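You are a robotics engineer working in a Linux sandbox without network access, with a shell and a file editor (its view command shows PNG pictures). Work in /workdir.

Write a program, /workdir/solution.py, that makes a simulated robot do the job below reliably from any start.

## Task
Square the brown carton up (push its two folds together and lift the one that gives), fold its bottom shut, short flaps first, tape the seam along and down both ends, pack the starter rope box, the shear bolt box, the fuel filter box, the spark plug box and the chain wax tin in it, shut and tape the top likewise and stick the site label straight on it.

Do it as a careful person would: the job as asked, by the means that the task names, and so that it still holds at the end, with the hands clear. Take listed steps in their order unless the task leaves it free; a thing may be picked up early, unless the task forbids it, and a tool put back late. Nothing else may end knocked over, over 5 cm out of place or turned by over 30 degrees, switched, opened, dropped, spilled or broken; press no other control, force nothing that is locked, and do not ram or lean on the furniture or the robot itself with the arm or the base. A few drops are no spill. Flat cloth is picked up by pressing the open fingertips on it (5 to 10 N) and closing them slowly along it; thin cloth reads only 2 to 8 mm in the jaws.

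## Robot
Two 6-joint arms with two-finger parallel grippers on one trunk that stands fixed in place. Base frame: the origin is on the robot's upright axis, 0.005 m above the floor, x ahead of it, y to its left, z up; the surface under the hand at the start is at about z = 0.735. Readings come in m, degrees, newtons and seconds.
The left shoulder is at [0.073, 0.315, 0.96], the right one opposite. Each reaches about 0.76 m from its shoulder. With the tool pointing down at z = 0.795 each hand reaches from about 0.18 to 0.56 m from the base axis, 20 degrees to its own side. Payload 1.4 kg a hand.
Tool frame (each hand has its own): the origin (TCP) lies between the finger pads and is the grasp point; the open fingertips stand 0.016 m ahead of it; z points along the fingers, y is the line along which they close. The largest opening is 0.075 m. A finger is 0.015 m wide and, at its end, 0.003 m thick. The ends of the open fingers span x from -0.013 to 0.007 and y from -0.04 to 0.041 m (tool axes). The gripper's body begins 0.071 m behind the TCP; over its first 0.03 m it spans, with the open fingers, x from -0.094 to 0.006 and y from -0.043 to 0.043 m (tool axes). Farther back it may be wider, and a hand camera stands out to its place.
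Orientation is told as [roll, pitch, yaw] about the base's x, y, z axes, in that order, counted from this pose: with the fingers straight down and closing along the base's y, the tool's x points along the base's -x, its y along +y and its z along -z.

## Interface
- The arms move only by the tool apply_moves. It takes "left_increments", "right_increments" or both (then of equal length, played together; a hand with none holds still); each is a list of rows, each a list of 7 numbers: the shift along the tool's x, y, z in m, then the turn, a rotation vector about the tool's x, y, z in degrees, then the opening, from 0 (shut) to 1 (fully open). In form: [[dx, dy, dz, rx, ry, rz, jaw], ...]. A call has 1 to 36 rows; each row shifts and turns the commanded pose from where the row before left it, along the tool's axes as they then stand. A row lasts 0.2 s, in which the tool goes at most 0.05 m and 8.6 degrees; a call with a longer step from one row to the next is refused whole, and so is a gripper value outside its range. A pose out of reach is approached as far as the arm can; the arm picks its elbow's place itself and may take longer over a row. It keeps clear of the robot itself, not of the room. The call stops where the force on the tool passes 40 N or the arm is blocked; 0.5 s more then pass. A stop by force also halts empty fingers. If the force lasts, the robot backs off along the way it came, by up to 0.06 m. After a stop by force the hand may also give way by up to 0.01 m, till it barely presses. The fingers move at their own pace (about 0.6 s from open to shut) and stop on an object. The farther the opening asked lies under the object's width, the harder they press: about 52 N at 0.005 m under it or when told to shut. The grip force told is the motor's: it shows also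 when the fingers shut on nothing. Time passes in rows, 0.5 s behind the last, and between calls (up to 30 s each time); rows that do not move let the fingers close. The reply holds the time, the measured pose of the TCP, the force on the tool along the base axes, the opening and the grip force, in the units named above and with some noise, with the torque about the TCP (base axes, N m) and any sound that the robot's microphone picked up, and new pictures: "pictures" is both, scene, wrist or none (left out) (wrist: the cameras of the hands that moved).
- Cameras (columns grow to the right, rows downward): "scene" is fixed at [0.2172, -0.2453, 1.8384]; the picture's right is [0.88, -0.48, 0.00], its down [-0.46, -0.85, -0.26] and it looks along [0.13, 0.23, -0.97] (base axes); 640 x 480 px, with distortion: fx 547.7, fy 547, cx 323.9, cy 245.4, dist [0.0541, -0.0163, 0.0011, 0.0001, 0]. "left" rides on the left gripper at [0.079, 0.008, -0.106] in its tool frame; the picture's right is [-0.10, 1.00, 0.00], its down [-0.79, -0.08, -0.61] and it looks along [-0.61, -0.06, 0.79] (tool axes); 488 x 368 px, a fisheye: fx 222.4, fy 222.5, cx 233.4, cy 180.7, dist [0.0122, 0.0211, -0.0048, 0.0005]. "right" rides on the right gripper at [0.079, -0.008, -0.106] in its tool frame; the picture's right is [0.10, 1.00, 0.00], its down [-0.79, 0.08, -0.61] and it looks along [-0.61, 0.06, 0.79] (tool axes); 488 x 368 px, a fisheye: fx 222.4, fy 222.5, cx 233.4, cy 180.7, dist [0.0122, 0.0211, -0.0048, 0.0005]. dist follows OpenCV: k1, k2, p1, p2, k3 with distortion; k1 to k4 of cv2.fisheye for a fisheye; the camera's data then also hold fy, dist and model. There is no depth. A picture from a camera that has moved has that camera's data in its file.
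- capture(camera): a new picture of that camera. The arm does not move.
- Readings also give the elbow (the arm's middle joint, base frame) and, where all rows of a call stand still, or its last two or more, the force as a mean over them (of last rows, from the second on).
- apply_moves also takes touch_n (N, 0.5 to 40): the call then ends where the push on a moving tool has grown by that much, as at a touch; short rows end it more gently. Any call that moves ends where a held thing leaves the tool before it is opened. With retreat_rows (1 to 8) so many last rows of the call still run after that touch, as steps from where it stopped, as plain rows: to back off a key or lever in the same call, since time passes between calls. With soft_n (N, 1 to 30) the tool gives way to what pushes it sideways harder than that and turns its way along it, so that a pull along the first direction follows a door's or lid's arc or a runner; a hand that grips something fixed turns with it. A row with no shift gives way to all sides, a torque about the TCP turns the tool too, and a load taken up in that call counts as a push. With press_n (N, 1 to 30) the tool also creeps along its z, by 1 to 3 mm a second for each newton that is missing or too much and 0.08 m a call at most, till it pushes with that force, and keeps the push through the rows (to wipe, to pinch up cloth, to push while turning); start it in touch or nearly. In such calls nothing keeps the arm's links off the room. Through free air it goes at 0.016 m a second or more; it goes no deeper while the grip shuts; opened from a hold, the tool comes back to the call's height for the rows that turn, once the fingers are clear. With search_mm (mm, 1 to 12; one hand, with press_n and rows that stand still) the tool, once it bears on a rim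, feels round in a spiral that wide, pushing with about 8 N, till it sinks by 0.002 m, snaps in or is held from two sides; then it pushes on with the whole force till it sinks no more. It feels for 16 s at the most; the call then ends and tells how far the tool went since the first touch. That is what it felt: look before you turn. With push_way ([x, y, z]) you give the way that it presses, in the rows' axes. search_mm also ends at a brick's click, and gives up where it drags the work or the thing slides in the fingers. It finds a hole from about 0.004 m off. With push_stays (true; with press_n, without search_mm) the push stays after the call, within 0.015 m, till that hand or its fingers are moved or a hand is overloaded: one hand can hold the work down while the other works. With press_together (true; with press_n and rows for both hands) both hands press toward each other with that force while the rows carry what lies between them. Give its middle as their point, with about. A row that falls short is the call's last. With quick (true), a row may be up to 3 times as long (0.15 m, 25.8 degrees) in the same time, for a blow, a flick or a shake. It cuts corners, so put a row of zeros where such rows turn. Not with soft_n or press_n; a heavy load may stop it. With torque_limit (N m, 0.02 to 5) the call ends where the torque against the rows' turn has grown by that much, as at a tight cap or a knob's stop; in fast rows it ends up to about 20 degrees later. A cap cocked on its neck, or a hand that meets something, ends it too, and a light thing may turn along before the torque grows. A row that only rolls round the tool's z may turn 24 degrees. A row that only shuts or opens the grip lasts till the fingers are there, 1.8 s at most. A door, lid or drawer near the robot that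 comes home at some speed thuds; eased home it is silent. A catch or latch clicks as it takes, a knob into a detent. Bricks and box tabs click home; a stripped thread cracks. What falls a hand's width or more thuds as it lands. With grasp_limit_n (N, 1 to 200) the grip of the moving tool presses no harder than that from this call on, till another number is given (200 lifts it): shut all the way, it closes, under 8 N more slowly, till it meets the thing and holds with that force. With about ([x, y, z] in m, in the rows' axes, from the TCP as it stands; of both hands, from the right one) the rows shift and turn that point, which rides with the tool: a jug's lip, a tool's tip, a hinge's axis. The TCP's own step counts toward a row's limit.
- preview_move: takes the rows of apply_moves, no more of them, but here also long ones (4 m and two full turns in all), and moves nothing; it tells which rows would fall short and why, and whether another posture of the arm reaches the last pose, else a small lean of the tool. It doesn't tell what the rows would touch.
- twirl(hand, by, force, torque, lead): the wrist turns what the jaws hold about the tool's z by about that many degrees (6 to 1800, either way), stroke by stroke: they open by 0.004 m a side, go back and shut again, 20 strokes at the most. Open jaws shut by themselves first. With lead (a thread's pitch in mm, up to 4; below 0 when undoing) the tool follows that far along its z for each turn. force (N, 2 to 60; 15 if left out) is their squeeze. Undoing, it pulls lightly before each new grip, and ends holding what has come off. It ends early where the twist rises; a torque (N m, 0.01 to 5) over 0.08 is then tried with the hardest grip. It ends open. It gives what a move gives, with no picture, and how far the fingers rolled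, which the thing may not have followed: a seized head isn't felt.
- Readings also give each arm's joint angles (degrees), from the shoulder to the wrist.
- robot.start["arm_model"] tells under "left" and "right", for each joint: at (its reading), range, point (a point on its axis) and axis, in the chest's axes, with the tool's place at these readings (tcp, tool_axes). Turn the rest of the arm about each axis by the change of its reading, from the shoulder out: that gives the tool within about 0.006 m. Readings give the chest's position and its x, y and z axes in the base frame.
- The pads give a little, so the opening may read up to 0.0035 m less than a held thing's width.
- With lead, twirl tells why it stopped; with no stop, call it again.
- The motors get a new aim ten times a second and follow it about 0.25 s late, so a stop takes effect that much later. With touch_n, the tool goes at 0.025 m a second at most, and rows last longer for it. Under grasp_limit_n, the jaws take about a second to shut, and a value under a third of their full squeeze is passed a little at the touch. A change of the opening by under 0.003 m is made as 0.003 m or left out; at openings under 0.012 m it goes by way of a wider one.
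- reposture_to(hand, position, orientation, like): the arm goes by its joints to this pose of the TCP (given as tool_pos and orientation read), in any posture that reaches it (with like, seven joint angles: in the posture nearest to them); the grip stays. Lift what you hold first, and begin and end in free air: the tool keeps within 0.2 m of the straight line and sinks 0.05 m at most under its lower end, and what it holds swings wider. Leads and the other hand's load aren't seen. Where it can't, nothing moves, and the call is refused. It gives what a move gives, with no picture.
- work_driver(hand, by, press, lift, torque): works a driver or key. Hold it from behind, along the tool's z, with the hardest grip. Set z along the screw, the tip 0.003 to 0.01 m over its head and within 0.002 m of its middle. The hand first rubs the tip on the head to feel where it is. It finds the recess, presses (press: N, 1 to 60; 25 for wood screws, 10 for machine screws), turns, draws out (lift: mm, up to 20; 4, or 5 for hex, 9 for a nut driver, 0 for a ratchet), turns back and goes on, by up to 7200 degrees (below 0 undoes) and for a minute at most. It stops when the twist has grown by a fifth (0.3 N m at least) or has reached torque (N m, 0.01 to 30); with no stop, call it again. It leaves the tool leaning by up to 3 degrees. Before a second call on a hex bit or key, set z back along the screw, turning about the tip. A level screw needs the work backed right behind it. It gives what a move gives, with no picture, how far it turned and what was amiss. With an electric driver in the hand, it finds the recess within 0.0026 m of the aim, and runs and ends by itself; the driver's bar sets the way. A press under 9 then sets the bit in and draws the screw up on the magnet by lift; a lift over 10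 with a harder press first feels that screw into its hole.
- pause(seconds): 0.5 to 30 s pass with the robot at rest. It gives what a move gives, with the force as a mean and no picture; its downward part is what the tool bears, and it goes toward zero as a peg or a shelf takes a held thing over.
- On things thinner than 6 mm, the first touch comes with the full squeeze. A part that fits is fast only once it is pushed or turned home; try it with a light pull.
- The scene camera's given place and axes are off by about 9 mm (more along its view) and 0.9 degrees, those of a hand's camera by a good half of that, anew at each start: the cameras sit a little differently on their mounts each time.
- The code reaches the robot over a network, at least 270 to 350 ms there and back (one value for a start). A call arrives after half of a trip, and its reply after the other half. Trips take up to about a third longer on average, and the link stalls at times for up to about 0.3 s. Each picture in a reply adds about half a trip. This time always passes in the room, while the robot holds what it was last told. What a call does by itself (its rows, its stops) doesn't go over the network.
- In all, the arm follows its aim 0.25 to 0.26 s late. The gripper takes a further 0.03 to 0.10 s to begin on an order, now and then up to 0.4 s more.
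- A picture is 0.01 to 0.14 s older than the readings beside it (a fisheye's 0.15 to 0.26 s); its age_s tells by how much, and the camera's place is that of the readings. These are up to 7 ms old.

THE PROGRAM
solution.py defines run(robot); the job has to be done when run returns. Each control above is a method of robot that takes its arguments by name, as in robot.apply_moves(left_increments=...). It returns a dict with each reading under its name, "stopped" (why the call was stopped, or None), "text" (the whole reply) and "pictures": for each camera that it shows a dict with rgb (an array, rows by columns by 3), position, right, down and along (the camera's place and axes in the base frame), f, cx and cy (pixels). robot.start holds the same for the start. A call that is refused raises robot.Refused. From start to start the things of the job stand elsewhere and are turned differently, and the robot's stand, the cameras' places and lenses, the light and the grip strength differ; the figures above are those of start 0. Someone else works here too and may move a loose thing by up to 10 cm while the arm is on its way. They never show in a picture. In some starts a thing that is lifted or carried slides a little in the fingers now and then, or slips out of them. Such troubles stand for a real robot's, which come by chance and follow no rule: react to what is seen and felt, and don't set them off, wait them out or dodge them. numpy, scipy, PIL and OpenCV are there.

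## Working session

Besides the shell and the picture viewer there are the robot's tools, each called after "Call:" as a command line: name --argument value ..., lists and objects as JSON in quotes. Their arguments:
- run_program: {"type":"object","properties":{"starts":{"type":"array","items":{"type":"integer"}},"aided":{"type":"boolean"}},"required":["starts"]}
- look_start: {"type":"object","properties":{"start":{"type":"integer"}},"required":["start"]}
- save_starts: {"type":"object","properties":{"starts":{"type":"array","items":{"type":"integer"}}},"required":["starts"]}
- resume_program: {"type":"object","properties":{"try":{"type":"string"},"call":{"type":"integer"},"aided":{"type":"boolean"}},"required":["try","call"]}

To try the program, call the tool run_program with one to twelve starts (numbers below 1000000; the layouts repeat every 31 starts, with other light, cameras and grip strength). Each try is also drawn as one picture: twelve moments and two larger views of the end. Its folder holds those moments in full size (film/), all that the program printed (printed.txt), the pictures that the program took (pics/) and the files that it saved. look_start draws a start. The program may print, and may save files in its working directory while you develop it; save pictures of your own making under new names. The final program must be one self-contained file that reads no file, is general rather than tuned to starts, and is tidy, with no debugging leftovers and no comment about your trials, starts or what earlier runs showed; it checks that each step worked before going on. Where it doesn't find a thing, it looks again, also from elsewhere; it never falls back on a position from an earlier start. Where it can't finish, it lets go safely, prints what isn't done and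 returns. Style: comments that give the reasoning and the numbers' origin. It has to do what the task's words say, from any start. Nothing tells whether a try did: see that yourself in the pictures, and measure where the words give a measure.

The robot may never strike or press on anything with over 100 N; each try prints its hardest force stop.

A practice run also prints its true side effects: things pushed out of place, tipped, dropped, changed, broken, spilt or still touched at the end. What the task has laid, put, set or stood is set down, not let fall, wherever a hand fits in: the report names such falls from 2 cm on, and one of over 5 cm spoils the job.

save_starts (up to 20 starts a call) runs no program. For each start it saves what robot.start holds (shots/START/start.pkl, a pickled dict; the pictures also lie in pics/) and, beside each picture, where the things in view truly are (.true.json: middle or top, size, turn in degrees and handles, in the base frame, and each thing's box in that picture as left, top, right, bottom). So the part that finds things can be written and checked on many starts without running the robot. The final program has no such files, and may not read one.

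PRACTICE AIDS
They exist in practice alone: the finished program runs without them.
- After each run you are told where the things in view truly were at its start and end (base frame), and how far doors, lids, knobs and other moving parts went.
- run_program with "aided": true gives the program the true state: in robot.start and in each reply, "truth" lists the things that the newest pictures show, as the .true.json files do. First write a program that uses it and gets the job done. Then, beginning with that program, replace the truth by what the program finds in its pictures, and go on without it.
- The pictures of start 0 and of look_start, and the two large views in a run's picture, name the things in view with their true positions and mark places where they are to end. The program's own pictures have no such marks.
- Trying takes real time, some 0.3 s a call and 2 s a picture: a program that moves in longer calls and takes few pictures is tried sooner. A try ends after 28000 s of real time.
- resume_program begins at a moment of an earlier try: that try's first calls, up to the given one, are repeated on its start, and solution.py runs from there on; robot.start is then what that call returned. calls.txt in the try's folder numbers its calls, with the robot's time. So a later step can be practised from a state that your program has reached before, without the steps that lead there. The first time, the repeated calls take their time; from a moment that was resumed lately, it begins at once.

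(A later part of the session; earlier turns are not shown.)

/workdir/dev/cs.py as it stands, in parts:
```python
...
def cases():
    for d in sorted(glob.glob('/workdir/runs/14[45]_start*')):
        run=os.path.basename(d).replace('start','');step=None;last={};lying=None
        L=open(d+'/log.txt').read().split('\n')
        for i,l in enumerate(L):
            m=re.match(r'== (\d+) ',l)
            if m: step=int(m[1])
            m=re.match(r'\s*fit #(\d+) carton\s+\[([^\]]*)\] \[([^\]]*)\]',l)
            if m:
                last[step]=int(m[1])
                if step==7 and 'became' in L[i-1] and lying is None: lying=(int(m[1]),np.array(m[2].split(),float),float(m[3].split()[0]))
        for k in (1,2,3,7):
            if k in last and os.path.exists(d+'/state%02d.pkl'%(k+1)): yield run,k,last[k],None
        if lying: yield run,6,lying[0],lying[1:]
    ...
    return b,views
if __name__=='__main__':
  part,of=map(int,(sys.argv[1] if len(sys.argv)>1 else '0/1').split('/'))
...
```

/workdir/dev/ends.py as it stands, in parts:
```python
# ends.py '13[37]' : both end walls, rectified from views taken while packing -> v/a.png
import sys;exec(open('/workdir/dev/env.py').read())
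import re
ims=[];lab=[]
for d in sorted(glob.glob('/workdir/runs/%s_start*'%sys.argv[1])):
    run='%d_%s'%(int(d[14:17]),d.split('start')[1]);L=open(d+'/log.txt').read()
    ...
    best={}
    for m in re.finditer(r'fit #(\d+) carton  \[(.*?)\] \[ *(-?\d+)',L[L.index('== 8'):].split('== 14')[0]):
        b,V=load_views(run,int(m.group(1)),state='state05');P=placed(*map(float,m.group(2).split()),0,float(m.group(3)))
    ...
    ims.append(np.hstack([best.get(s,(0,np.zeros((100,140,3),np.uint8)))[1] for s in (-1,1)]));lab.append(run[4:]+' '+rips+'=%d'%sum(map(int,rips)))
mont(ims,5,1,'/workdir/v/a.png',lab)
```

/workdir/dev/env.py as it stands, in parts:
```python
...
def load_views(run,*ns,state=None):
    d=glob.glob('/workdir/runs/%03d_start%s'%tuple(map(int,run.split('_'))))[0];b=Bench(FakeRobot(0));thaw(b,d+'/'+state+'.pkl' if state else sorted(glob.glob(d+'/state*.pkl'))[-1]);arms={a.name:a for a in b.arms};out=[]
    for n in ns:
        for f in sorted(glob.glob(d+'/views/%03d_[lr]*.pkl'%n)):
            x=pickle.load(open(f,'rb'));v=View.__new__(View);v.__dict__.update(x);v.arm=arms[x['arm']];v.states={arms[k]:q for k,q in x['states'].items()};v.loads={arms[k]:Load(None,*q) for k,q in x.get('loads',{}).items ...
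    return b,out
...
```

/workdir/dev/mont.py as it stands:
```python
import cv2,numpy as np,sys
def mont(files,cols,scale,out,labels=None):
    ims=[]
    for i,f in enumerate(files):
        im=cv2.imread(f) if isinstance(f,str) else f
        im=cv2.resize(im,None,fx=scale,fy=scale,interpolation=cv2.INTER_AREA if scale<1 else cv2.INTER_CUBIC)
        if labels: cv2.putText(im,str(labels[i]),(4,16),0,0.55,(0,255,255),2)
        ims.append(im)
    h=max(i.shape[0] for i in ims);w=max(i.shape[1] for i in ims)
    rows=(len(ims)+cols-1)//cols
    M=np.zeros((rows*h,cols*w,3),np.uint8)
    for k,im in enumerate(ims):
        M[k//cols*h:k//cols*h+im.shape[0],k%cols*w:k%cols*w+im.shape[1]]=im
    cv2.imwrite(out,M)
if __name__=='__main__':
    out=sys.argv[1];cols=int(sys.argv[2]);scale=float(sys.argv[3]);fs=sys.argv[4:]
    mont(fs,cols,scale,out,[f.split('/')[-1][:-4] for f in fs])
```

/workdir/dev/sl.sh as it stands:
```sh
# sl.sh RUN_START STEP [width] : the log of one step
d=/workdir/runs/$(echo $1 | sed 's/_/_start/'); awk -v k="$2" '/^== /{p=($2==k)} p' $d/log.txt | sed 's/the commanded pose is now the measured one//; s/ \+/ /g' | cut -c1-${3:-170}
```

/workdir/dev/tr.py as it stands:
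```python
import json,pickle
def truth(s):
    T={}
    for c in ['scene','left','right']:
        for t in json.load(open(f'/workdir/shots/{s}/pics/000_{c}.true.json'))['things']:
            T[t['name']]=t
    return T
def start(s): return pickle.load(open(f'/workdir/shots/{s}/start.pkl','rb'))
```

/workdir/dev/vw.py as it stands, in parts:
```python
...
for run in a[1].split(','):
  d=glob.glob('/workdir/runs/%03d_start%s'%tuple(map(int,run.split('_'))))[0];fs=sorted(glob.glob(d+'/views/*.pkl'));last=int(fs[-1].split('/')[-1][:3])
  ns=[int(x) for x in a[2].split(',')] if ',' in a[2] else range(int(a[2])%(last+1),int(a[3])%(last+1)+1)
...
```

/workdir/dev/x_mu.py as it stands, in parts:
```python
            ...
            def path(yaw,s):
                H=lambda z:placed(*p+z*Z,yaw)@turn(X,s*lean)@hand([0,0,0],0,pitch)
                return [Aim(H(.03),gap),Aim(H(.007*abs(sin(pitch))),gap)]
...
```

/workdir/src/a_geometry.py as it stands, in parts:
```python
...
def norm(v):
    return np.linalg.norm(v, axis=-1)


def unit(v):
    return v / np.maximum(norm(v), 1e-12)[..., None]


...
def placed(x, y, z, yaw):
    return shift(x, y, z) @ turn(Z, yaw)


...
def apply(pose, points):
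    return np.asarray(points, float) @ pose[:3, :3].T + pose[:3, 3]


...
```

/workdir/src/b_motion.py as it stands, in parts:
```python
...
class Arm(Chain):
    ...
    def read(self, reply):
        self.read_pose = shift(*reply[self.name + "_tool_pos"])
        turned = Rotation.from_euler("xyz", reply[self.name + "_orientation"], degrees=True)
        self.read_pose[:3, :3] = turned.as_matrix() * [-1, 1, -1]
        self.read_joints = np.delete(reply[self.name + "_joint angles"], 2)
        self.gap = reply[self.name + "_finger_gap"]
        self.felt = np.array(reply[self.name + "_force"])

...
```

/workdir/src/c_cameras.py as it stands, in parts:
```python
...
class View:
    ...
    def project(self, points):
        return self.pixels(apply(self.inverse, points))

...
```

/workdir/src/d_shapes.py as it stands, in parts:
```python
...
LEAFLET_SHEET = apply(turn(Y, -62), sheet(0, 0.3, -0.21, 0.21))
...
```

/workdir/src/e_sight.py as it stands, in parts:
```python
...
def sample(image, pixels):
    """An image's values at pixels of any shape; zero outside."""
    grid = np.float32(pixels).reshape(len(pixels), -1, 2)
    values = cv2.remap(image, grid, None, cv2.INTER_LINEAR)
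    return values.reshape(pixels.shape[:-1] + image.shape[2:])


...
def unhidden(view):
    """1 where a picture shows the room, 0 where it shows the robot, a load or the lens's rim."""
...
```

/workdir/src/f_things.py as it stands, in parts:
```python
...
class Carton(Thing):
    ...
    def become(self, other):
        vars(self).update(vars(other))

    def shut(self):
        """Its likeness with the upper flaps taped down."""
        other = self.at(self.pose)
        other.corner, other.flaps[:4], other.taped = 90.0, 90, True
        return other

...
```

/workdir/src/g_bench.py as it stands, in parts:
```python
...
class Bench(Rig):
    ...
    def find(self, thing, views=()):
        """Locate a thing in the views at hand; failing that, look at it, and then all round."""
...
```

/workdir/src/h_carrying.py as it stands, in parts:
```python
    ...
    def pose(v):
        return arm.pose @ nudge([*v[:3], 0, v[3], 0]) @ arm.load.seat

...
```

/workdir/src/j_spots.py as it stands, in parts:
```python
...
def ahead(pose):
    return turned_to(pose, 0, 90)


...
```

View /workdir/runs/147_start148/film.png

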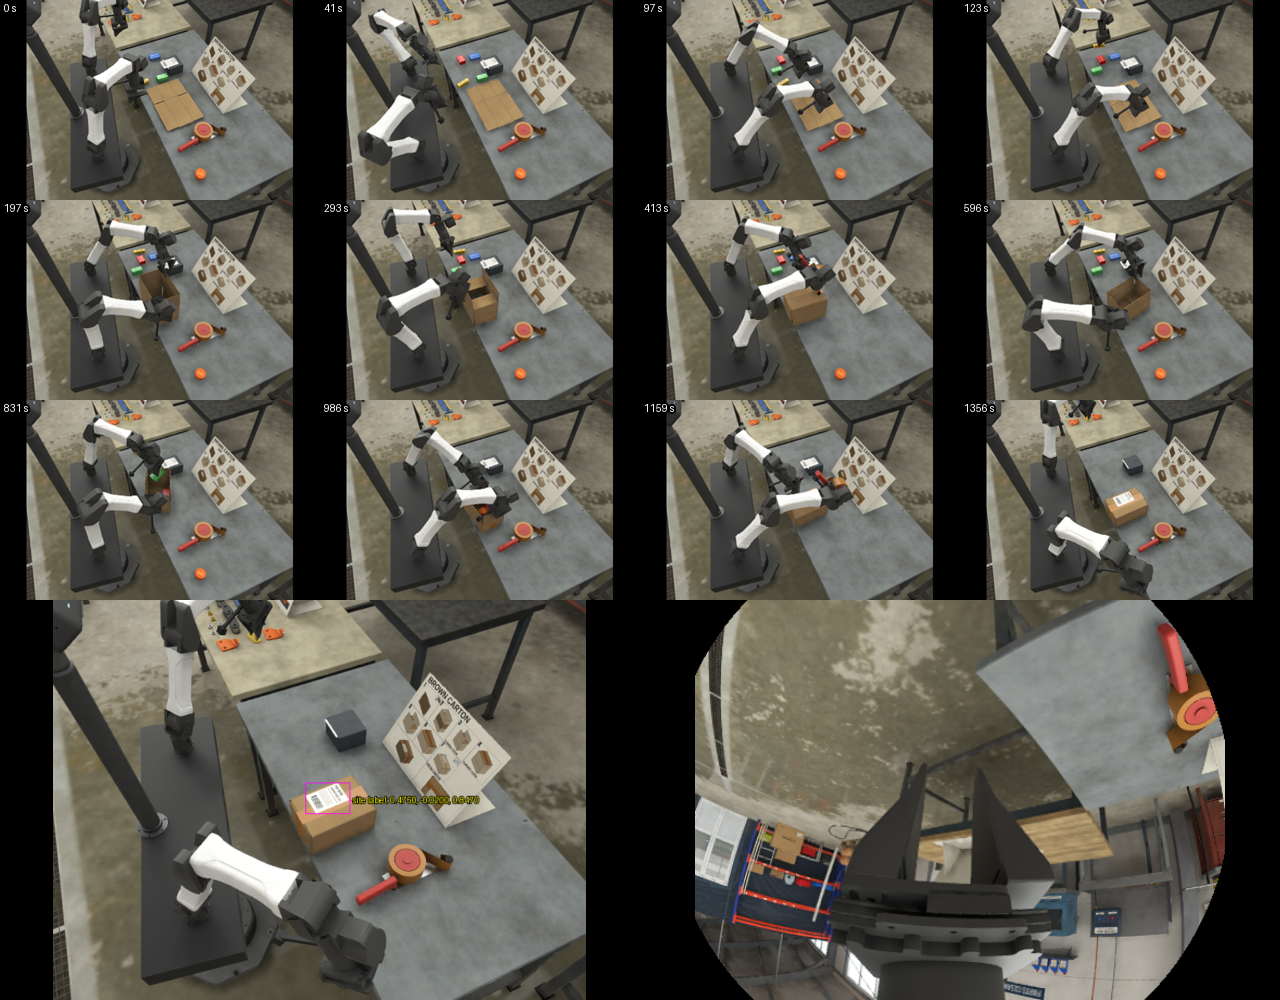

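```bash
cd /workdir && python3 dev/ends.py 147 && cp v/a.png v/b.png && cat > /tmp/w/t.py <<'EOF'
exec(open('/workdir/dev/env.py').read())
best=(0,)
for run in ('147_141','147_146','147_144'):
  d=glob.glob('/workdir/runs/'+run.replace('_','_start'))[0]
  ns=sorted({int(os.path.basename(f)[:3]) for f in glob.glob(d+'/views/*')})
  b,V=load_views(run,*[n for n in ns if n>18],state='state05')
  Q=apply(b.leaflet.pose,LEAFLET_SHEET)[0];c=Q.mean(0);n=unit(np.cross(Q[1]-Q[0],Q[2]-Q[1]))
  u,w=np.meshgrid(np.linspace(-.05,1.05,800),np.linspace(-.05,1.05,800));P=Q[0]+u[...,None]*(Q[1]-Q[0])+w[...,None]*(Q[3]-Q[0])
  for v in V:
    e=v.pose[:3,3]-c;px=v.project(P[::10,::10]);sc=abs(e@n)/norm(e)**3*sample(unhidden(v),px).mean()**8
    if sc>best[0]: best=(sc,sample(v.rgb,v.project(P)))
cv2.imwrite('/workdir/v/a.png',best[1][...,::-1])
EOF
python3 /tmp/w/t.py
```

```text
(no output)
```

View /workdir/v/b.png

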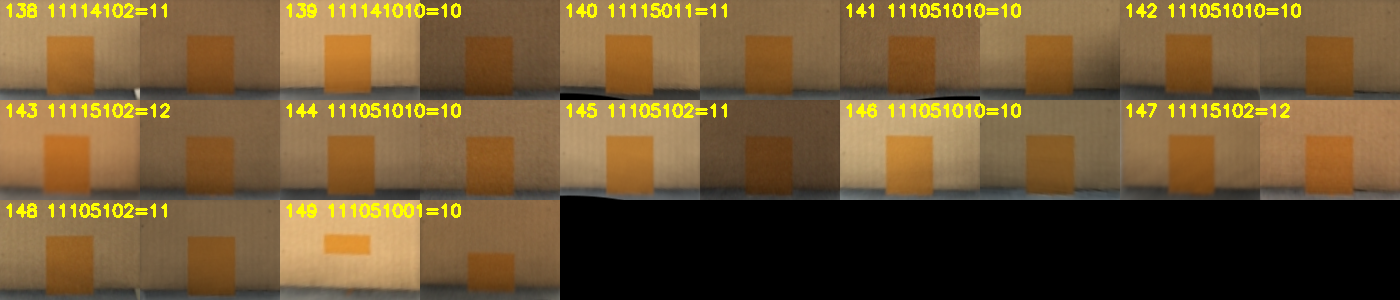

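View /workdir/v/a.png

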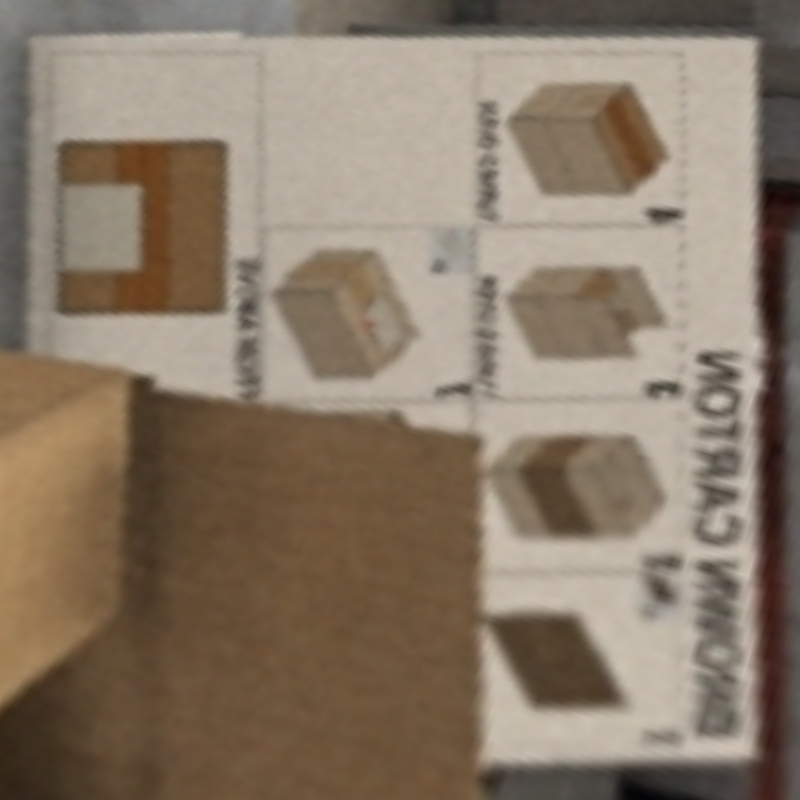

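```bash
cd /workdir && cat src/l_taping.py; sh dev/sl.sh 147_149 5 150
```

```text
# ---------------------------------------------------------------- taping

TAB = 0.046  # the leaflet shows the tape about this far down each end
RIPS = 11  # for the whole strip: a rip is heard for about every 3 cm, and a snap where it parts
Stroke = namedtuple("Stroke", "start far_wall onto_top first_part along to_edge round_edge near_wall tab_end cut away")
# The gun's slant from the upright has to keep its side plate off the far edge, which a skew helps,
# and its blade and roll off the near one. With cost: the slants at both walls, and the skew.
GUN_TILTS = [((far - 12) / 1500 + (48 - near) / 2000, (far, near, skew))
             for far, skew in ((12, 8), (15, 11), (18, 14)) for near in (48, 43)]


def stroke_for(top, seat, far, near, skew):
    """The roller's way up the far wall, along the seam and down the near wall, where the gun is
    tilted until the blade bites. Pushing round a corner, it would slip back; so it goes free there.
    The tape takes some 5 N to unwind, which holds the roller back by up to 2 cm."""
    def at(x, z, slant, yaw=0.0, push=(0, 0)):
        attitude = turn(Z, yaw) @ turn(X, 90) @ turn(Z, slant - 90) @ inv(seat)
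        return touching(top, [x, 0, z], attitude, apply(seat, ROLLER), [push[0], 0, push[1]], None)

    wall, level = LONG / 2 + CARD + ROLLER_RADIUS, CARD + ROLLER_RADIUS - 0.002
    over = 22 + (far - 12) * 1.5
    steep = min(over - 2, 24)  # keeps the handle 2 cm from the left hand
    tab_end = [at(-wall - 0.002, -TAB, near, 7, (5, 0))] * 2
    return Stroke(
        [off(at(wall + 0.016, 0.045, over + 5, -skew), -0.1 * top[:3, 1]), at(wall + 0.016, 0, far + 6, -skew),
         at(wall + 0.014, -TAB, far + 3, -skew), at(wall - 0.002, -TAB, far, -skew),
         *[at(wall - 0.002, -TAB, far, -skew, (-6.5, 0))] * 2],
        [at(wall - 0.002, -0.025, far + 1, -skew, (-6.5, 0)), at(wall - 0.002, -0.005, far + 5, -skew, (-6, 0)),
         at(wall, 0.006, far + 8, -skew / 2), at(wall, level + 0.012, over + 6)],
        [at(0.087, level + 0.012, over + 2), at(0.086, level, over + 2),
         *[at(0.086, level, over + 2, 0, (0, -5))] * 2],
        [at(0.055, level, steep, 0, (0, -10)), at(0.068, level, steep)],
        [at(0.055, level, steep, 0, (0, -10)), at(-0.095, level, near, 0, (0, -10))],
        [at(-0.104, level, near, 0, (0, -8)), at(-0.104, level, near)],
        [at(-wall - 0.01, level + 0.004, near, 3), at(-wall - 0.012, -0.018, near, 7),
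         *[at(-wall - 0.002, -0.014, near + 4, 7, (2, 0))] * 2],  # a wall met early stands the gun up
        [at(-wall - 0.002, -0.012, near, 7, (4.5, 0)), *tab_end],
        tab_end,
        [at(-wall, -TAB, 34, 3, (5, 0)), at(-wall - 0.005, -TAB - 0.003, 22, 0, (4, 0))],
        [at(-wall - 0.005, -TAB, 22), at(-wall - 0.03, -TAB, 22), at(-wall - 0.025, 0.04, 32)])


def shutting_paths(top):
    """The open fingers land on both long flaps and close as they press them down."""
    for yaw, pitch in [*itertools.product((-40, -30, -50), (40, 48)), (-30, 32)]:
        def at(angle, force, height=0.0):
            y, z = apply(turn(X, angle), [0, CARD, 0.06])[1:]
            gap = min((SHORT + 2 * y - 0.003) / cos(yaw), OPENING)
            return touching(top, [-0.062, 0, z + height - 0.003], hand(0 * Z, yaw, pitch), [0.006, 0, TIP], -force * Z, gap)
        yield (abs(yaw + 40) + abs(pitch - 40)) / 5000, [
            at(48, 0, 0.05), at(48, 0), *(at(angle, (angle - 48) / 4) for angle in range(55, 91, 7)), at(90, 20)]


def steadying_paths(top):
    """A fingertip bears on the taped part of the left flap."""
    for yaw, pitch in itertools.product((-75, -60, -90, -45), (38, 48, 28)):
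        def at(height, force=0):
            return touching(top, [0.025, 0.045, CARD + height - 0.003], hand(0 * Z, yaw, pitch), [0.006, 0, TIP], -force * Z)
        yield (abs(yaw + 75) + abs(pitch - 38)) / 5000, [off(at(0.05), 0.05 * top[:3, 1]), at(0.02), at(0), at(0, 20)]


def stroke_paths(top, seat):
    return [(cost, sum(stroke_for(top, seat, *tilt), [])) for cost, tilt in GUN_TILTS]


def taping_needs(bench, height):
    top, load = shift(z=height), bench.gun.as_load(Gun.grasp(), np.eye(4))
    return [Need(bench.right, stroke_paths(top, load.seat), load),
            Need(bench.left, list(shutting_paths(top))), Need(bench.left, list(steadying_paths(top)))]


def seam_is_covered(carton, view):
    """The tape is a much deeper brown than the card beside it, or paler where it shines."""
    points = [[(x, y, CARD) for x in np.linspace(-0.1, 0.1, 11)] for y in (-0.048, -0.012, 0.012, 0.048)]
    pixels = view.project(apply(carton.top, points))
    blue = np.log(sample(cv2.blur(view.rgb[..., 2], (3, 3)), pixels) + 1.0)
    deeper = (blue[[0, 3]].mean(0) - blue[1:3].min(0))[sample(unhidden(view), pixels).all(0)]
    LOG('  seam', (100 * deeper).astype(int))
    return (np.abs(deeper) > 0.08).sum() >= len(deeper) / 2


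def tape_seam(bench):
    """The left hand holds the flaps shut and the carton still while the right one runs the gun."""
    left, right = bench.arms
    carton = bench.carton
    needs = taping_needs(bench, carton.top[2, 3])
    if room_at(ahead(carton.pose), needs, bench.fixtures()) <= 0:
        bring(bench, LENGTHWISE, needs)
    make_way(bench, [], ahead(carton.pose), needs, bench.goods)
    blocks = bench.obstacles(carton, bench.gun)
    take_for(bench, bench.gun, lambda load: best_room(right, stroke_paths(ahead(carton.top), load.seat), blocks, load))

    def gun_tilt():
        return choose(GUN_TILTS, lambda tilt: room(right, sum(stroke_for(ahead(carton.top), right.load.seat, *tilt), []), blocks),
                      "run the tape gun")

    shut = bench.reach_for(carton, lambda: {
        left: choose_path(left, shutting_paths(ahead(carton.top)), blocks, "hold the flaps shut"),
        right: stroke_for(ahead(carton.top), right.load.seat, *gun_tilt()).start})[left]
    gauge(bench, right)
    top, tilt = ahead(carton.top), gun_tilt()
    steady = choose_path(left, steadying_paths(top), blocks, "hold the carton")

    def roll(part, feel=0 * Z, dodges=(), leeway=0.015):
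        """Do a part of the stroke. Where it ends against the carton, that tells its place. If it ends
        too high or low, the roller has met an edge, and the part is done again a little aside."""
        nonlocal top
        heard = bench.move({right: getattr(stroke_for(top, right.load.seat, *tilt), part)}, speed=0.045)["heard"]
        LOG('  ', part, heard.count("rip"), "snap" in heard, STATE(bench, [right]), TRUE()[-28:])
        if dodges and not -0.015 < right.miss[2] < leeway:
            top = top @ shift(dodges[0])
            return heard + roll(part, feel, dodges[1:], leeway)
        if norm(right.miss) > 0.04:
            raise Failed("the tape gun is held up")
        top = top @ shift(*feel * (right.miss @ top[:3, :3]))
        return heard

    bench.move({left: shut}, speed=0.05, grasp_limit_n=200)
    LOG('   shut', tilt, STATE(bench, [left]), TRUE())
    top = shift(*left.miss[:2] * (not carton.taped)) @ top  # by the flaps it drags the carton along
    first = roll("start", X, [0.012]) + roll("far_wall")
    middle = roll("onto_top", Z, [-0.012]) + roll("first_part")
    if "rip" not in middle:
        raise Failed("the tape has not caught on the carton")
    carton.become(carton.shut())
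    way_out = [(0, 0, 0), (-0.005, 0, 0.013), (-0.015, 0.1, 0.02)]
    bench.move({left: [*(off(shut[-1], top[:3, :3] @ way) for way in way_out), steady[0]]})
    middle += roll("along")
    bench.move({left: steady}, speed=0.06)
    middle += roll("to_edge") + roll("round_edge", X, [-0.012] * 2, 0.003)
    last = roll("near_wall", X)
    if (first + middle + last).count("rip") < RIPS:
        top = top @ shift(z=-0.012)
        last += roll("tab_end")
    last += roll("cut") + roll("away")
    bench.move({left: steady[::-1]})
    views = bench.views_of(top[:3, 3], [left], 0.3, 15)
    bench.find(carton, views)
    if (first.count("rip") < 2 or (first + middle + last).count("rip") < RIPS - 1
            or "snap" in middle or "snap" not in last):
        raise Failed("the tape has not run from end to end in one piece")
    if not seam_is_covered(carton, views[0]):
        raise Failed("a part of the seam is bare")


def lay_gun_down(bench, anywhere):
    """Back to where it lay, give or take a little; for the time being, another place will do."""
    gun, carton = bench.gun, bench.carton
    places = [(np.hypot(x, y) / 5, gun.home @ shift(x, y)) for x, y in itertools.product((0, -0.015, 0.015), repeat=2)]
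    load = gun.as_load(gun.grasp(), np.eye(4))
    homeward = swept_by(gun.arm, lowering(gun.home, load), load)
    if anywhere:
        places += [(cost + AMPLE, pose) for cost, pose in parking_places(bench, gun)]
    elif distance_to(homeward, balls_on(carton.blocks())) < -0.004:
        bring(bench, LENGTHWISE, [], label_needs(bench, carton.top[2, 3]), homeward)
    put(bench, gun, places)
    astray = change_of(gun.home, gun.pose)
    if not anywhere and (norm(astray[:3]) > 0.033 or norm(astray[3:]) > 18):
        raise Failed("the tape gun is not back in its place")
== 5 tape the bottom #96 t=340 cpu=50
 fit #98 tape gun [ 0.578 -0.413] [-13] m0.80 581 d[ 0 -2 0] 
 take tape gun |r e[ 0 1 -1] 0d F[0 0 1] g21
 fit #104 carton [ 0.415 -0.07 ] [-168 87 53 96 52 102] m0.76 1043 d[0 1 0] bbf=52 fbf=52 lbf=95 lw=87 rbf=96 brown=[0.41, 0.005] -168
 gauge #105 tape gun [-1.409 5.502 3.422] 0.7369 317.2 True
 shut (15, 48, 11) |l e[-4 -5 2] 1d F[ 1 0 22] g34 bbf=90 fbf=90 lbf=95 rbf=96 brown=[0.406, 0.003] -170
 start 1 False |r e[9 4 3] 2d F[ 8 1 -3] g21 97 brown=[0.406, 0.003] -170
 far_wall 1 False |r e[-1 2 -3] 0d F[ 0 1 -4] g21 97 brown=[0.406, 0.003] -170
 onto_top 1 False |r e[-6 0 -7] 2d F[2 0 2] g21 98 brown=[0.406, 0.003] -170
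 first_part 0 False |r e[3 2 2] 1d F[-5 2 -7] g21 98 brown=[0.406, 0.003] -170
 along 5 False |r e[-1 2 2] 1d F[2 2 6] g21 98 brown=[0.406, 0.003] -170
 to_edge 1 False |r e[1 0 5] 1d F[ 0 0 -3] g21 98 brown=[0.406, 0.002] -170
 round_edge 0 False |r e[-3 -3 -2] 1d F[-1 0 -3] g21 98 brown=[0.406, 0.002] -170
 near_wall 0 False |r e[-2 1 3] 1d F[-6 -1 -2] g21 98 brown=[0.406, 0.002] -170
 tab_end 1 True |r e[0 2 4] 1d F[-5 -2 -1] g21 98 brown=[0.406, 0.002] -170
 cut 0 True |r e[-6 16 17] 4d F[-9 -1 -2] g21 98 brown=[0.406, 0.002] -170
 away 0 False |r e[-1 0 2] 0d F[-1 2 -6] g21 98 brown=[0.406, 0.002] -170
 fit #122 carton [ 0.412 -0.075] [-169 90 90 90 90 90] m0.75 819 d[-3 -5 -2] bbf=90 fbf=90 lbf=95 lw=91 rbf=98 brown=[0.406, 0.002] -170
 seam [64 60 61 65 78 88 88 92 95 90 97]
```

```bash
cd /workdir && cat > dev/near.py <<'EOF'
# near.py '14[57]' : near end wall after each taping, rectified -> v/a.png
import sys;exec(open('/workdir/dev/env.py').read())
import re
def tapings(pat):
  for d in sorted(glob.glob('/workdir/runs/%s_start*'%pat)):
    run='%d_%s'%(int(d[14:17]),d.split('start')[1]);L=open(d+'/log.txt').read()
    for S in L.split(' shut (')[1:]:
        if ' seam ' not in S: continue
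        S=S[:S.index(' seam ')];rips=''.join(a+'s'*(b=='True') for a,b in re.findall(r'\w (\d) (False|True) \|r',S))
        m=list(re.finditer(r'fit #(\d+) carton  \[(.*?)\] \[ *(-?\d+)',S))[-1]
        b,V=load_views(run,int(m[1]),state='state05');ct=b.carton;ct.become(ct.shut());ct.pose=placed(*map(float,m[2].split()),0,float(m[3]))
        if L.index(S)>L.find('== 14')>0: ct.flaps[4:]=90
        yield run,int(m[1]),rips,ct,V[0]
if __name__=='__main__':
    ims=[];lab=[]
    for run,n,rips,ct,v in tapings(sys.argv[1]):
        px=v.project(apply(ahead(ct.top),np.stack([np.full((100,120),-.114),*np.meshgrid(np.linspace(.06,-.06,120),np.linspace(.02,-.08,100))],-1)))
        im=sample(v.rgb,px)[...,::-1].copy()
        for k,t in enumerate(('%s#%d'%(run[4:],n),rips)): cv2.putText(im,t,(1,10+86*k),0,.38,(255,255,0),1)
        ims.append(im)
    ims+=[0*im]*(-len(ims)%13);cv2.imwrite('/workdir/v/a.png',np.vstack([np.hstack(ims[i:i+13]) for i in range(0,len(ims),13)]))
EOF
python3 dev/near.py '14[1457]'
```

```text
(no output)
```

View /workdir/v/a.png

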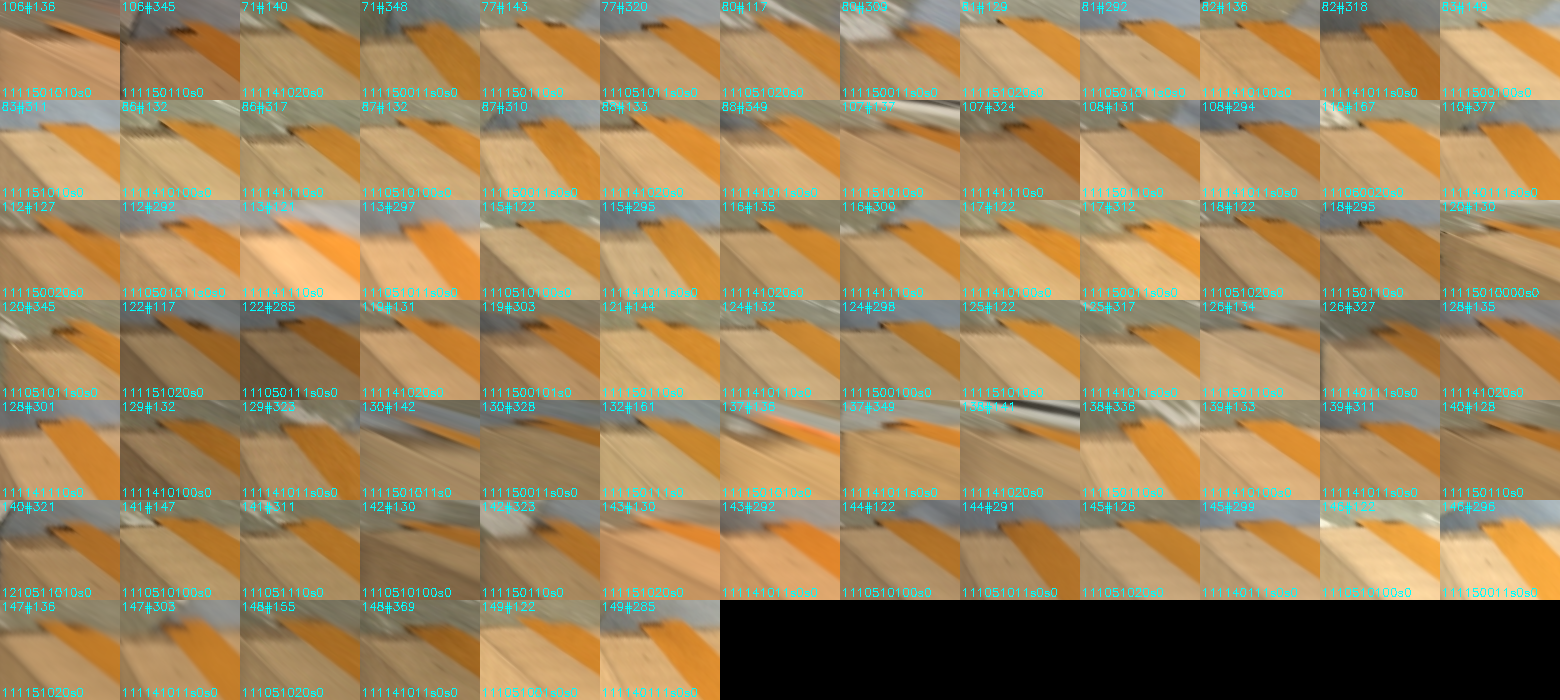

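```bash
cd /workdir && cat dev/x_ends.py | head -20; cat > dev/fin.py <<'EOF'
# fin.py '14[57]' : the carton in the large end view -> v/a.png
import cv2,glob,sys,numpy as np
ims=[]
for d in sorted(glob.glob('/workdir/runs/%s_start*'%sys.argv[1])):
    im=cv2.imread(d+'/film.png')[600:,:640];m=(im[...,0]>200)&(im[...,1]<80)&(im[...,2]>200)
    if not 20<m.sum()<260: continue
    y,x=np.int32(np.argwhere(m).mean(0));c=cv2.resize(np.pad(im,((80,80),(80,80),(0,0)))[y+45:y+145,x+25:x+135],None,fx=2,fy=2,interpolation=cv2.INTER_CUBIC)
    cv2.putText(c,d.split('/')[-1].replace('start',''),(2,12),0,.45,(255,255,0),1);ims.append(c)
ims+=[0*c]*(-len(ims)%7);cv2.imwrite('/workdir/v/a.png',np.vstack([np.hstack(ims[i:i+7]) for i in range(0,len(ims),7)]))
EOF
python3 dev/ends.py '14[45]'; cp v/a.png v/b.png; python3 dev/fin.py '14[457]'; grep -n "RANGE\|LIMIT" src/a_geometry.py | head
```

```text
def persist(step,b,*a):
    with contextlib.suppress(Failed): step(b,*a)
def extra(b):
    t=ahead(b.carton.top)
    peek(b,b.left,apply(t,[-.114,0,-.02]),[(y,p,d) for y in(-45,-55,-62) for p in(40,30,50,20) for d in(.25,.2)])
    peek(b,b.left,apply(t,[.114,0,-.02]),[(y,p,d) for y in(-130,-120,-112) for p in(30,20,40,10,0) for d in(.25,.2)])
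```

View /workdir/v/a.png

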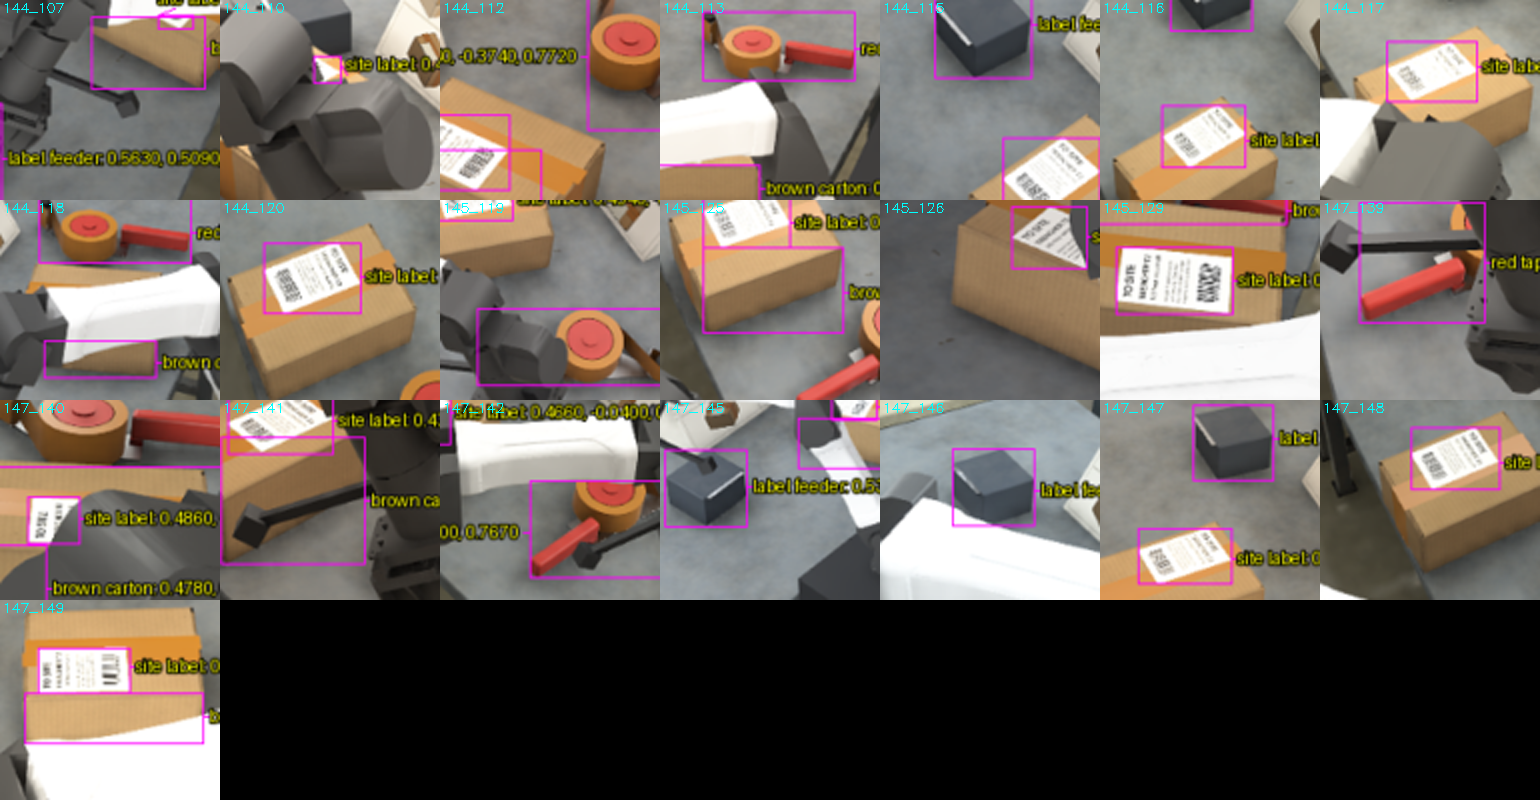

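View /workdir/v/b.png

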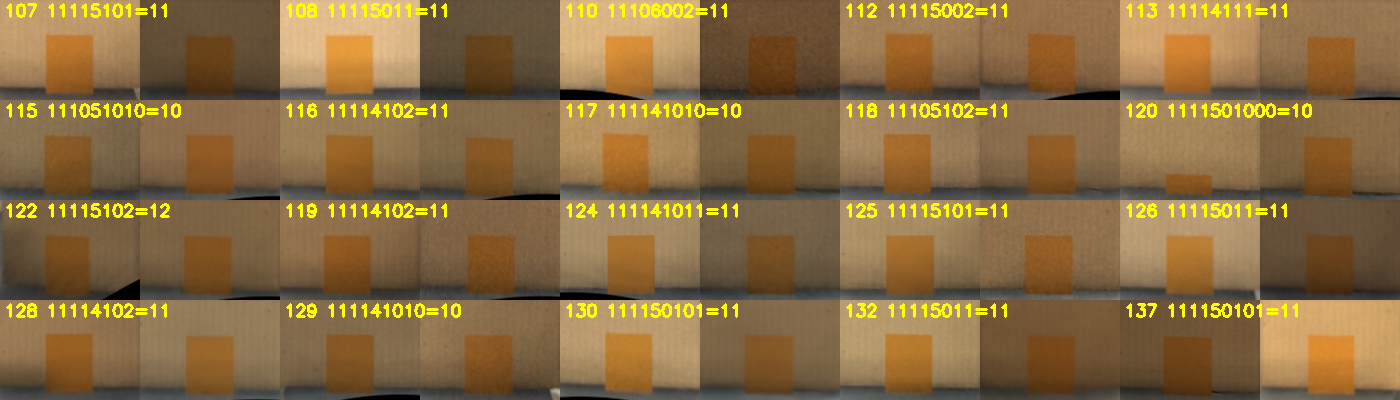

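```bash
cd /workdir && sh dev/sl.sh 144_120 5 110 | tail -19; sh dev/sl.sh 147_144 15 110 | tail -16;  sh dev/sl.sh 147_144 5 110 | tail -9; grep -n -i -A12 "^GUN_\|^ROLLER" src/d_shapes.py | head -40; sed -n '/^class Chain/,$p' src/a_geometry.py | head -60
```

```text
 fit #105 tape gun [ 0.655 -0.361] [-6] m0.70 562 d[-1 -1 0] 
 take tape gun |r e[-2 0 -1] 0d F[2 0 3] g22
 fit #111 carton [ 0.48 -0.148] [-181 88 54 97 55 111] m0.87 956 d[ 0 2 -1] bbf=52 fbf=52 lbf=95 lw=88 rbf=95 
 gauge #112 tape gun [-1.155 2.495 0.492] 0.9256 141.2 False
 shut (15, 48, 11) |l e[-2 -7 2] 1d F[-1 1 22] g34 bbf=90 fbf=90 lbf=95 rbf=95 brown=[0.482, -0.072] 178
 start 1 False |r e[ 3 -1 -1] 1d F[ 8 -2 -1] g21 95 brown=[0.482, -0.072] 178
 far_wall 1 False |r e[-2 -2 -4] 1d F[ 0 1 -5] g21 95 brown=[0.475, -0.073] 177
 onto_top 1 False |r e[-3 0 -4] 1d F[0 0 2] g21 95 brown=[0.475, -0.073] 177
 first_part 1 False |r e[ 3 -1 1] 1d F[-4 1 -6] g21 95 brown=[0.475, -0.073] 177
 along 5 False |r e[ 2 -4 0] 1d F[1 1 6] g21 95 brown=[0.475, -0.073] 177
 to_edge 0 False |r e[ 1 -3 4] 1d F[ 0 1 -4] g21 95 brown=[0.475, -0.073] 177
 round_edge 1 False |r e[-11 13 10] 3d F[-5 -1 1] g21 95 brown=[0.475, -0.061] 177
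 round_edge 0 False |r e[-1 -3 -1] 1d F[-2 2 -5] g21 95 brown=[0.475, -0.067] 177
 near_wall 0 False |r e[0 0 4] 1d F[-5 1 -1] g21 95 brown=[0.475, -0.067] 177
 tab_end 0 False |r e[0 1 3] 1d F[-6 0 0] g21 95 brown=[0.475, -0.067] 177
 cut 0 True |r e[ 3 12 16] 3d F[-9 0 -1] g21 95 brown=[0.477, -0.065] 178
 away 0 False |r e[-2 1 2] 1d F[ 0 1 -7] g21 95 brown=[0.477, -0.065] 178
 fit #130 carton [ 0.47 -0.154] [181 90 90 90 90 90] m0.62 553 d[-9 -6 1] bbf=90 fbf=90 lbf=96 lw=92 rbf=95 br
 seam [-19 -8 17 45 68 82 82 89 90 82 72]
 fit #273 carton [ 0.431 -0.016] [-158 89 58 95 58 106] m0.79 941 d[2 1 1] btf=52 ftf=52 lbf=89 ltf=93 lw=90 r
 gauge #274 tape gun [-1.891 1.221 0.958] 0.8661 216.6 False
 shut (15, 48, 11) |l e[-2 -1 -4] 1d F[ 1 -2 21] g32 btf=90 fbf=90 ftf=90 lbf=89 ltf=93 lw=90 brown=[0.409, 0.
 start 1 False |r e[3 7 3] 1d F[ 6 2 -3] g21 w=90 brown=[0.409, 0.055] 21
 far_wall 1 False |r e[-2 2 -6] 1d F[ 7 1 -3] g21 w=90 brown=[0.408, 0.055] 21
 onto_top 1 False |r e[-5 0 -7] 2d F[-1 0 2] g21 w=90 brown=[0.408, 0.055] 21
 first_part 0 False |r e[ 8 6 12] 2d F[-7 -1 -5] g21 w=90 brown=[0.408, 0.055] 21
 along 5 False |r e[4 1 4] 1d F[2 1 7] g21 f=94 brown=[0.408, 0.055] 21
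 to_edge 1 False |r e[4 2 4] 1d F[ 1 -1 -4] g21 f=94 brown=[0.408, 0.055] 21
 round_edge 0 False |r e[-5 -2 -3] 1d F[-2 0 -3] g21 f=94 brown=[0.408, 0.055] 21
 near_wall 1 False |r e[-2 3 3] 1d F[-6 -4 -1] g21 f=94 brown=[0.408, 0.055] 21
 tab_end 1 True |r e[-1 3 3] 1d F[-5 -2 -1] g21 f=94 brown=[0.408, 0.055] 21
 cut 0 True |r e[-10 16 16] 4d F[-8 -4 1] g21 f=94 brown=[0.408, 0.055] 21
 away 0 False |r e[-1 4 0] 0d F[ 0 1 -6] g21 f=94 brown=[0.408, 0.055] 21
 fit #291 carton [ 0.431 -0.014] [-158 90 90 90 90 90] m0.84 716 d[-1 1 0] btf=90 fbf=90 ftf=90 ltf=93 lw=90 r
 seam [-31 -20 0 22 39 55 61 68 75 82 93]
 along 5 False |r e[2 0 0] 1d F[ 1 -1 8] g21 98 brown=[0.381, 0.004] -169
 to_edge 1 False |r e[3 2 3] 0d F[-1 2 -6] g21 98 brown=[0.381, 0.004] -169
 round_edge 0 False |r e[-5 0 -5] 2d F[-2 0 -3] g21 98 brown=[0.381, 0.004] -169
 near_wall 1 False |r e[-1 4 5] 1d F[-6 0 -2] g21 98 brown=[0.381, 0.004] -169
 tab_end 0 False |r e[-1 5 4] 1d F[-5 -1 -2] g21 98 brown=[0.381, 0.004] -169
 cut 0 True |r e[-6 16 15] 4d F[-9 -3 0] g21 98 brown=[0.381, 0.004] -169
 away 0 False |r e[0 3 1] 0d F[ 0 1 -6] g21 98 brown=[0.381, 0.003] -169
 fit #122 carton [ 0.393 -0.073] [-168 90 90 90 90 90] m0.85 718 d[-1 -2 -1] bbf=90 fbf=90 lbf=95 lw=90 rbf=98
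 seam [-49 -43 -32 -11 21 55 76 83 85 85 94]
157:GUN_HALF = 0.029
158-HANDLE_Y = -0.0176
159:ROLLER, ROLLER_RADIUS = np.array([0.142, -0.051, 0]), 0.012
160-HANDLE_SECTION = np.array([[0.008, -0.015], [0.011, -0.012], [0.011, 0.012], [0.008, 0.015]])  # one half
161:GUN_HANDLE = np.roll(prism(np.r_[HANDLE_SECTION, -HANDLE_SECTION] + [HANDLE_Y, 0], -0.1515, -0.022), 1, -1)
162:GUN_ROLL = prism(circle(0.039, 0.0075, 0.055, 16), -0.025, 0.024)
163:GUN_BOXES = [(-0.1535, -0.02, HANDLE_Y - 0.011, HANDLE_Y + 0.011, -GUN_HALF, GUN_HALF),
164-             (-0.016, 0.094, -0.048, 0.0625, -GUN_HALF, GUN_HALF),
165-             (0.094, 0.154, -0.063, -0.01, -GUN_HALF, GUN_HALF)]
166-
167-# The label about its middle, x along it and away from the robot, and the feeder under it.
168-LABEL_HALF = np.array([0.057, 0.038])
169-LABEL_SHEET = sheet(-LABEL_HALF[0], LABEL_HALF[0], -LABEL_HALF[1], LABEL_HALF[1])
170-FEEDER_HEIGHT = 0.0755
171-FEEDER_BOXES = [(-0.033, 0.085, -0.06, 0.06, -FEEDER_HEIGHT, 0), (-0.057, 0, -0.045, 0.045, -0.015, 0)]
172-
173-# The table's top about its middle; the leaflet, which leans back, about the middle of its foot.
174-TABLE_HALF = np.array([0.35, 0.65])
175-TABLE_TOP = sheet(-TABLE_HALF[0], TABLE_HALF[0], -TABLE_HALF[1], TABLE_HALF[1], -0.003)
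class Chain:
    """The six moving joints of the arm on one side."""

    def __init__(self, side, table_height=0.0):
        self.side = side
        self.axes = np.array([-side * Z, Y, Y, Y, -side * X, -side * Z])
        self.shoulder = shift(0.06, 0.3 * side, 0.96 - table_height)

    def links(self, q):
        """The frames of the joints and of the tool, for joint angles of shape (..., 6)."""
        q = np.moveaxis(np.asarray(q, float), -1, 0)
        steps = [self.shoulder @ turn(Z, -self.side * q[0]),
                 shift(0.02) @ turn(Y, q[1]),
                 shift(z=UPPER_ARM) @ turn(Y, q[2] - CRANK),
                 shift(z=FOREARM) @ turn(Y, q[3] + CRANK),
                 shift(z=WRIST_LINK) @ turn(X, -self.side * (q[4] - 90)),
                 turn(Z, -self.side * q[5]),
                 shift(*WRIST_TO_TCP)]
        return np.stack(list(itertools.accumulate(steps, np.matmul)), -3)

    def joints_for(self, tool):
        """Joint angles for tool poses, and their margin in degrees to a stop. Near full stretch
        the readings are poor; there 2.5 mm count as a degree."""
        tool = inv(self.shoulder) @ tool
        wrist = tool[..., :3, 3] - tool[..., :3, :3] @ WRIST_TO_TCP
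        swing = np.degrees(np.arctan2(wrist[..., 1], wrist[..., 0]))
        local = turn(Z, -swing) @ tool
        slope = np.degrees(np.arctan2(local[..., 0, 2], local[..., 2, 2])) % 360
        bend = np.degrees(np.arcsin(np.clip(-local[..., 1, 2], -1, 1)))
        roll = np.degrees(np.arctan2(local[..., 1, 0], local[..., 1, 1]))
        out = norm(wrist[..., :2]) - 0.02 - WRIST_LINK * sin(slope)
        up = wrist[..., 2] - WRIST_LINK * cos(slope)
        span = np.hypot(out, up)
        elbow = (span ** 2 - UPPER_ARM ** 2 - FOREARM ** 2) / (2 * UPPER_ARM * FOREARM)
        elbow = np.degrees(np.arccos(np.clip(elbow, -1, 1)))
        lift = np.degrees(np.arctan2(out, up)
                          - np.arctan2(FOREARM * sin(elbow), UPPER_ARM + FOREARM * cos(elbow)))
        q = np.stack([-self.side * swing, lift, elbow + CRANK, slope - lift - elbow - CRANK,
                      90 - self.side * bend, -self.side * roll], -1)
        margin = np.minimum(q - JOINT_LOW, JOINT_HIGH - q).min(-1)
        return q, np.minimum(margin, (UPPER_ARM + FOREARM - span) * 400)

    def torques(self, frames, point, force):
        """The joint torques that a force at a point gives."""
        axes = (frames[..., :6, :3, :3] @ self.axes[..., None])[..., 0]
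        return (axes * np.cross(point - frames[..., :6, :3, 3], force)).sum(-1)

    def own_weight(self, frames):
        """Joint torques from the links' weights (estimated from their sizes), at their middles."""
        ends = frames[:, :3, 3]
        middles = np.vstack([(ends[1:5] + ends[2:6]) / 2, apply(frames[5], [0.015, 0, 0.075])])
        weights = np.array([12.7, 9.8, 4.4, 3.9, 6.9])
        return np.tril(self.torques(frames, middles[:, None], -weights[:, None, None] * Z), 1).sum(0)


def hand(point, yaw=0.0, pitch=0.0, lean=0.0):
    """The tool pose with the fingertips at a point. From straight down, the fingers are swung to
    the left by lean, forward by pitch, and the whole is turned about the upright by yaw."""
    return placed(*point, yaw) @ turn(Y, -pitch) @ turn(X, lean) @ turn(Y, 180) @ shift(z=-TIP)
```

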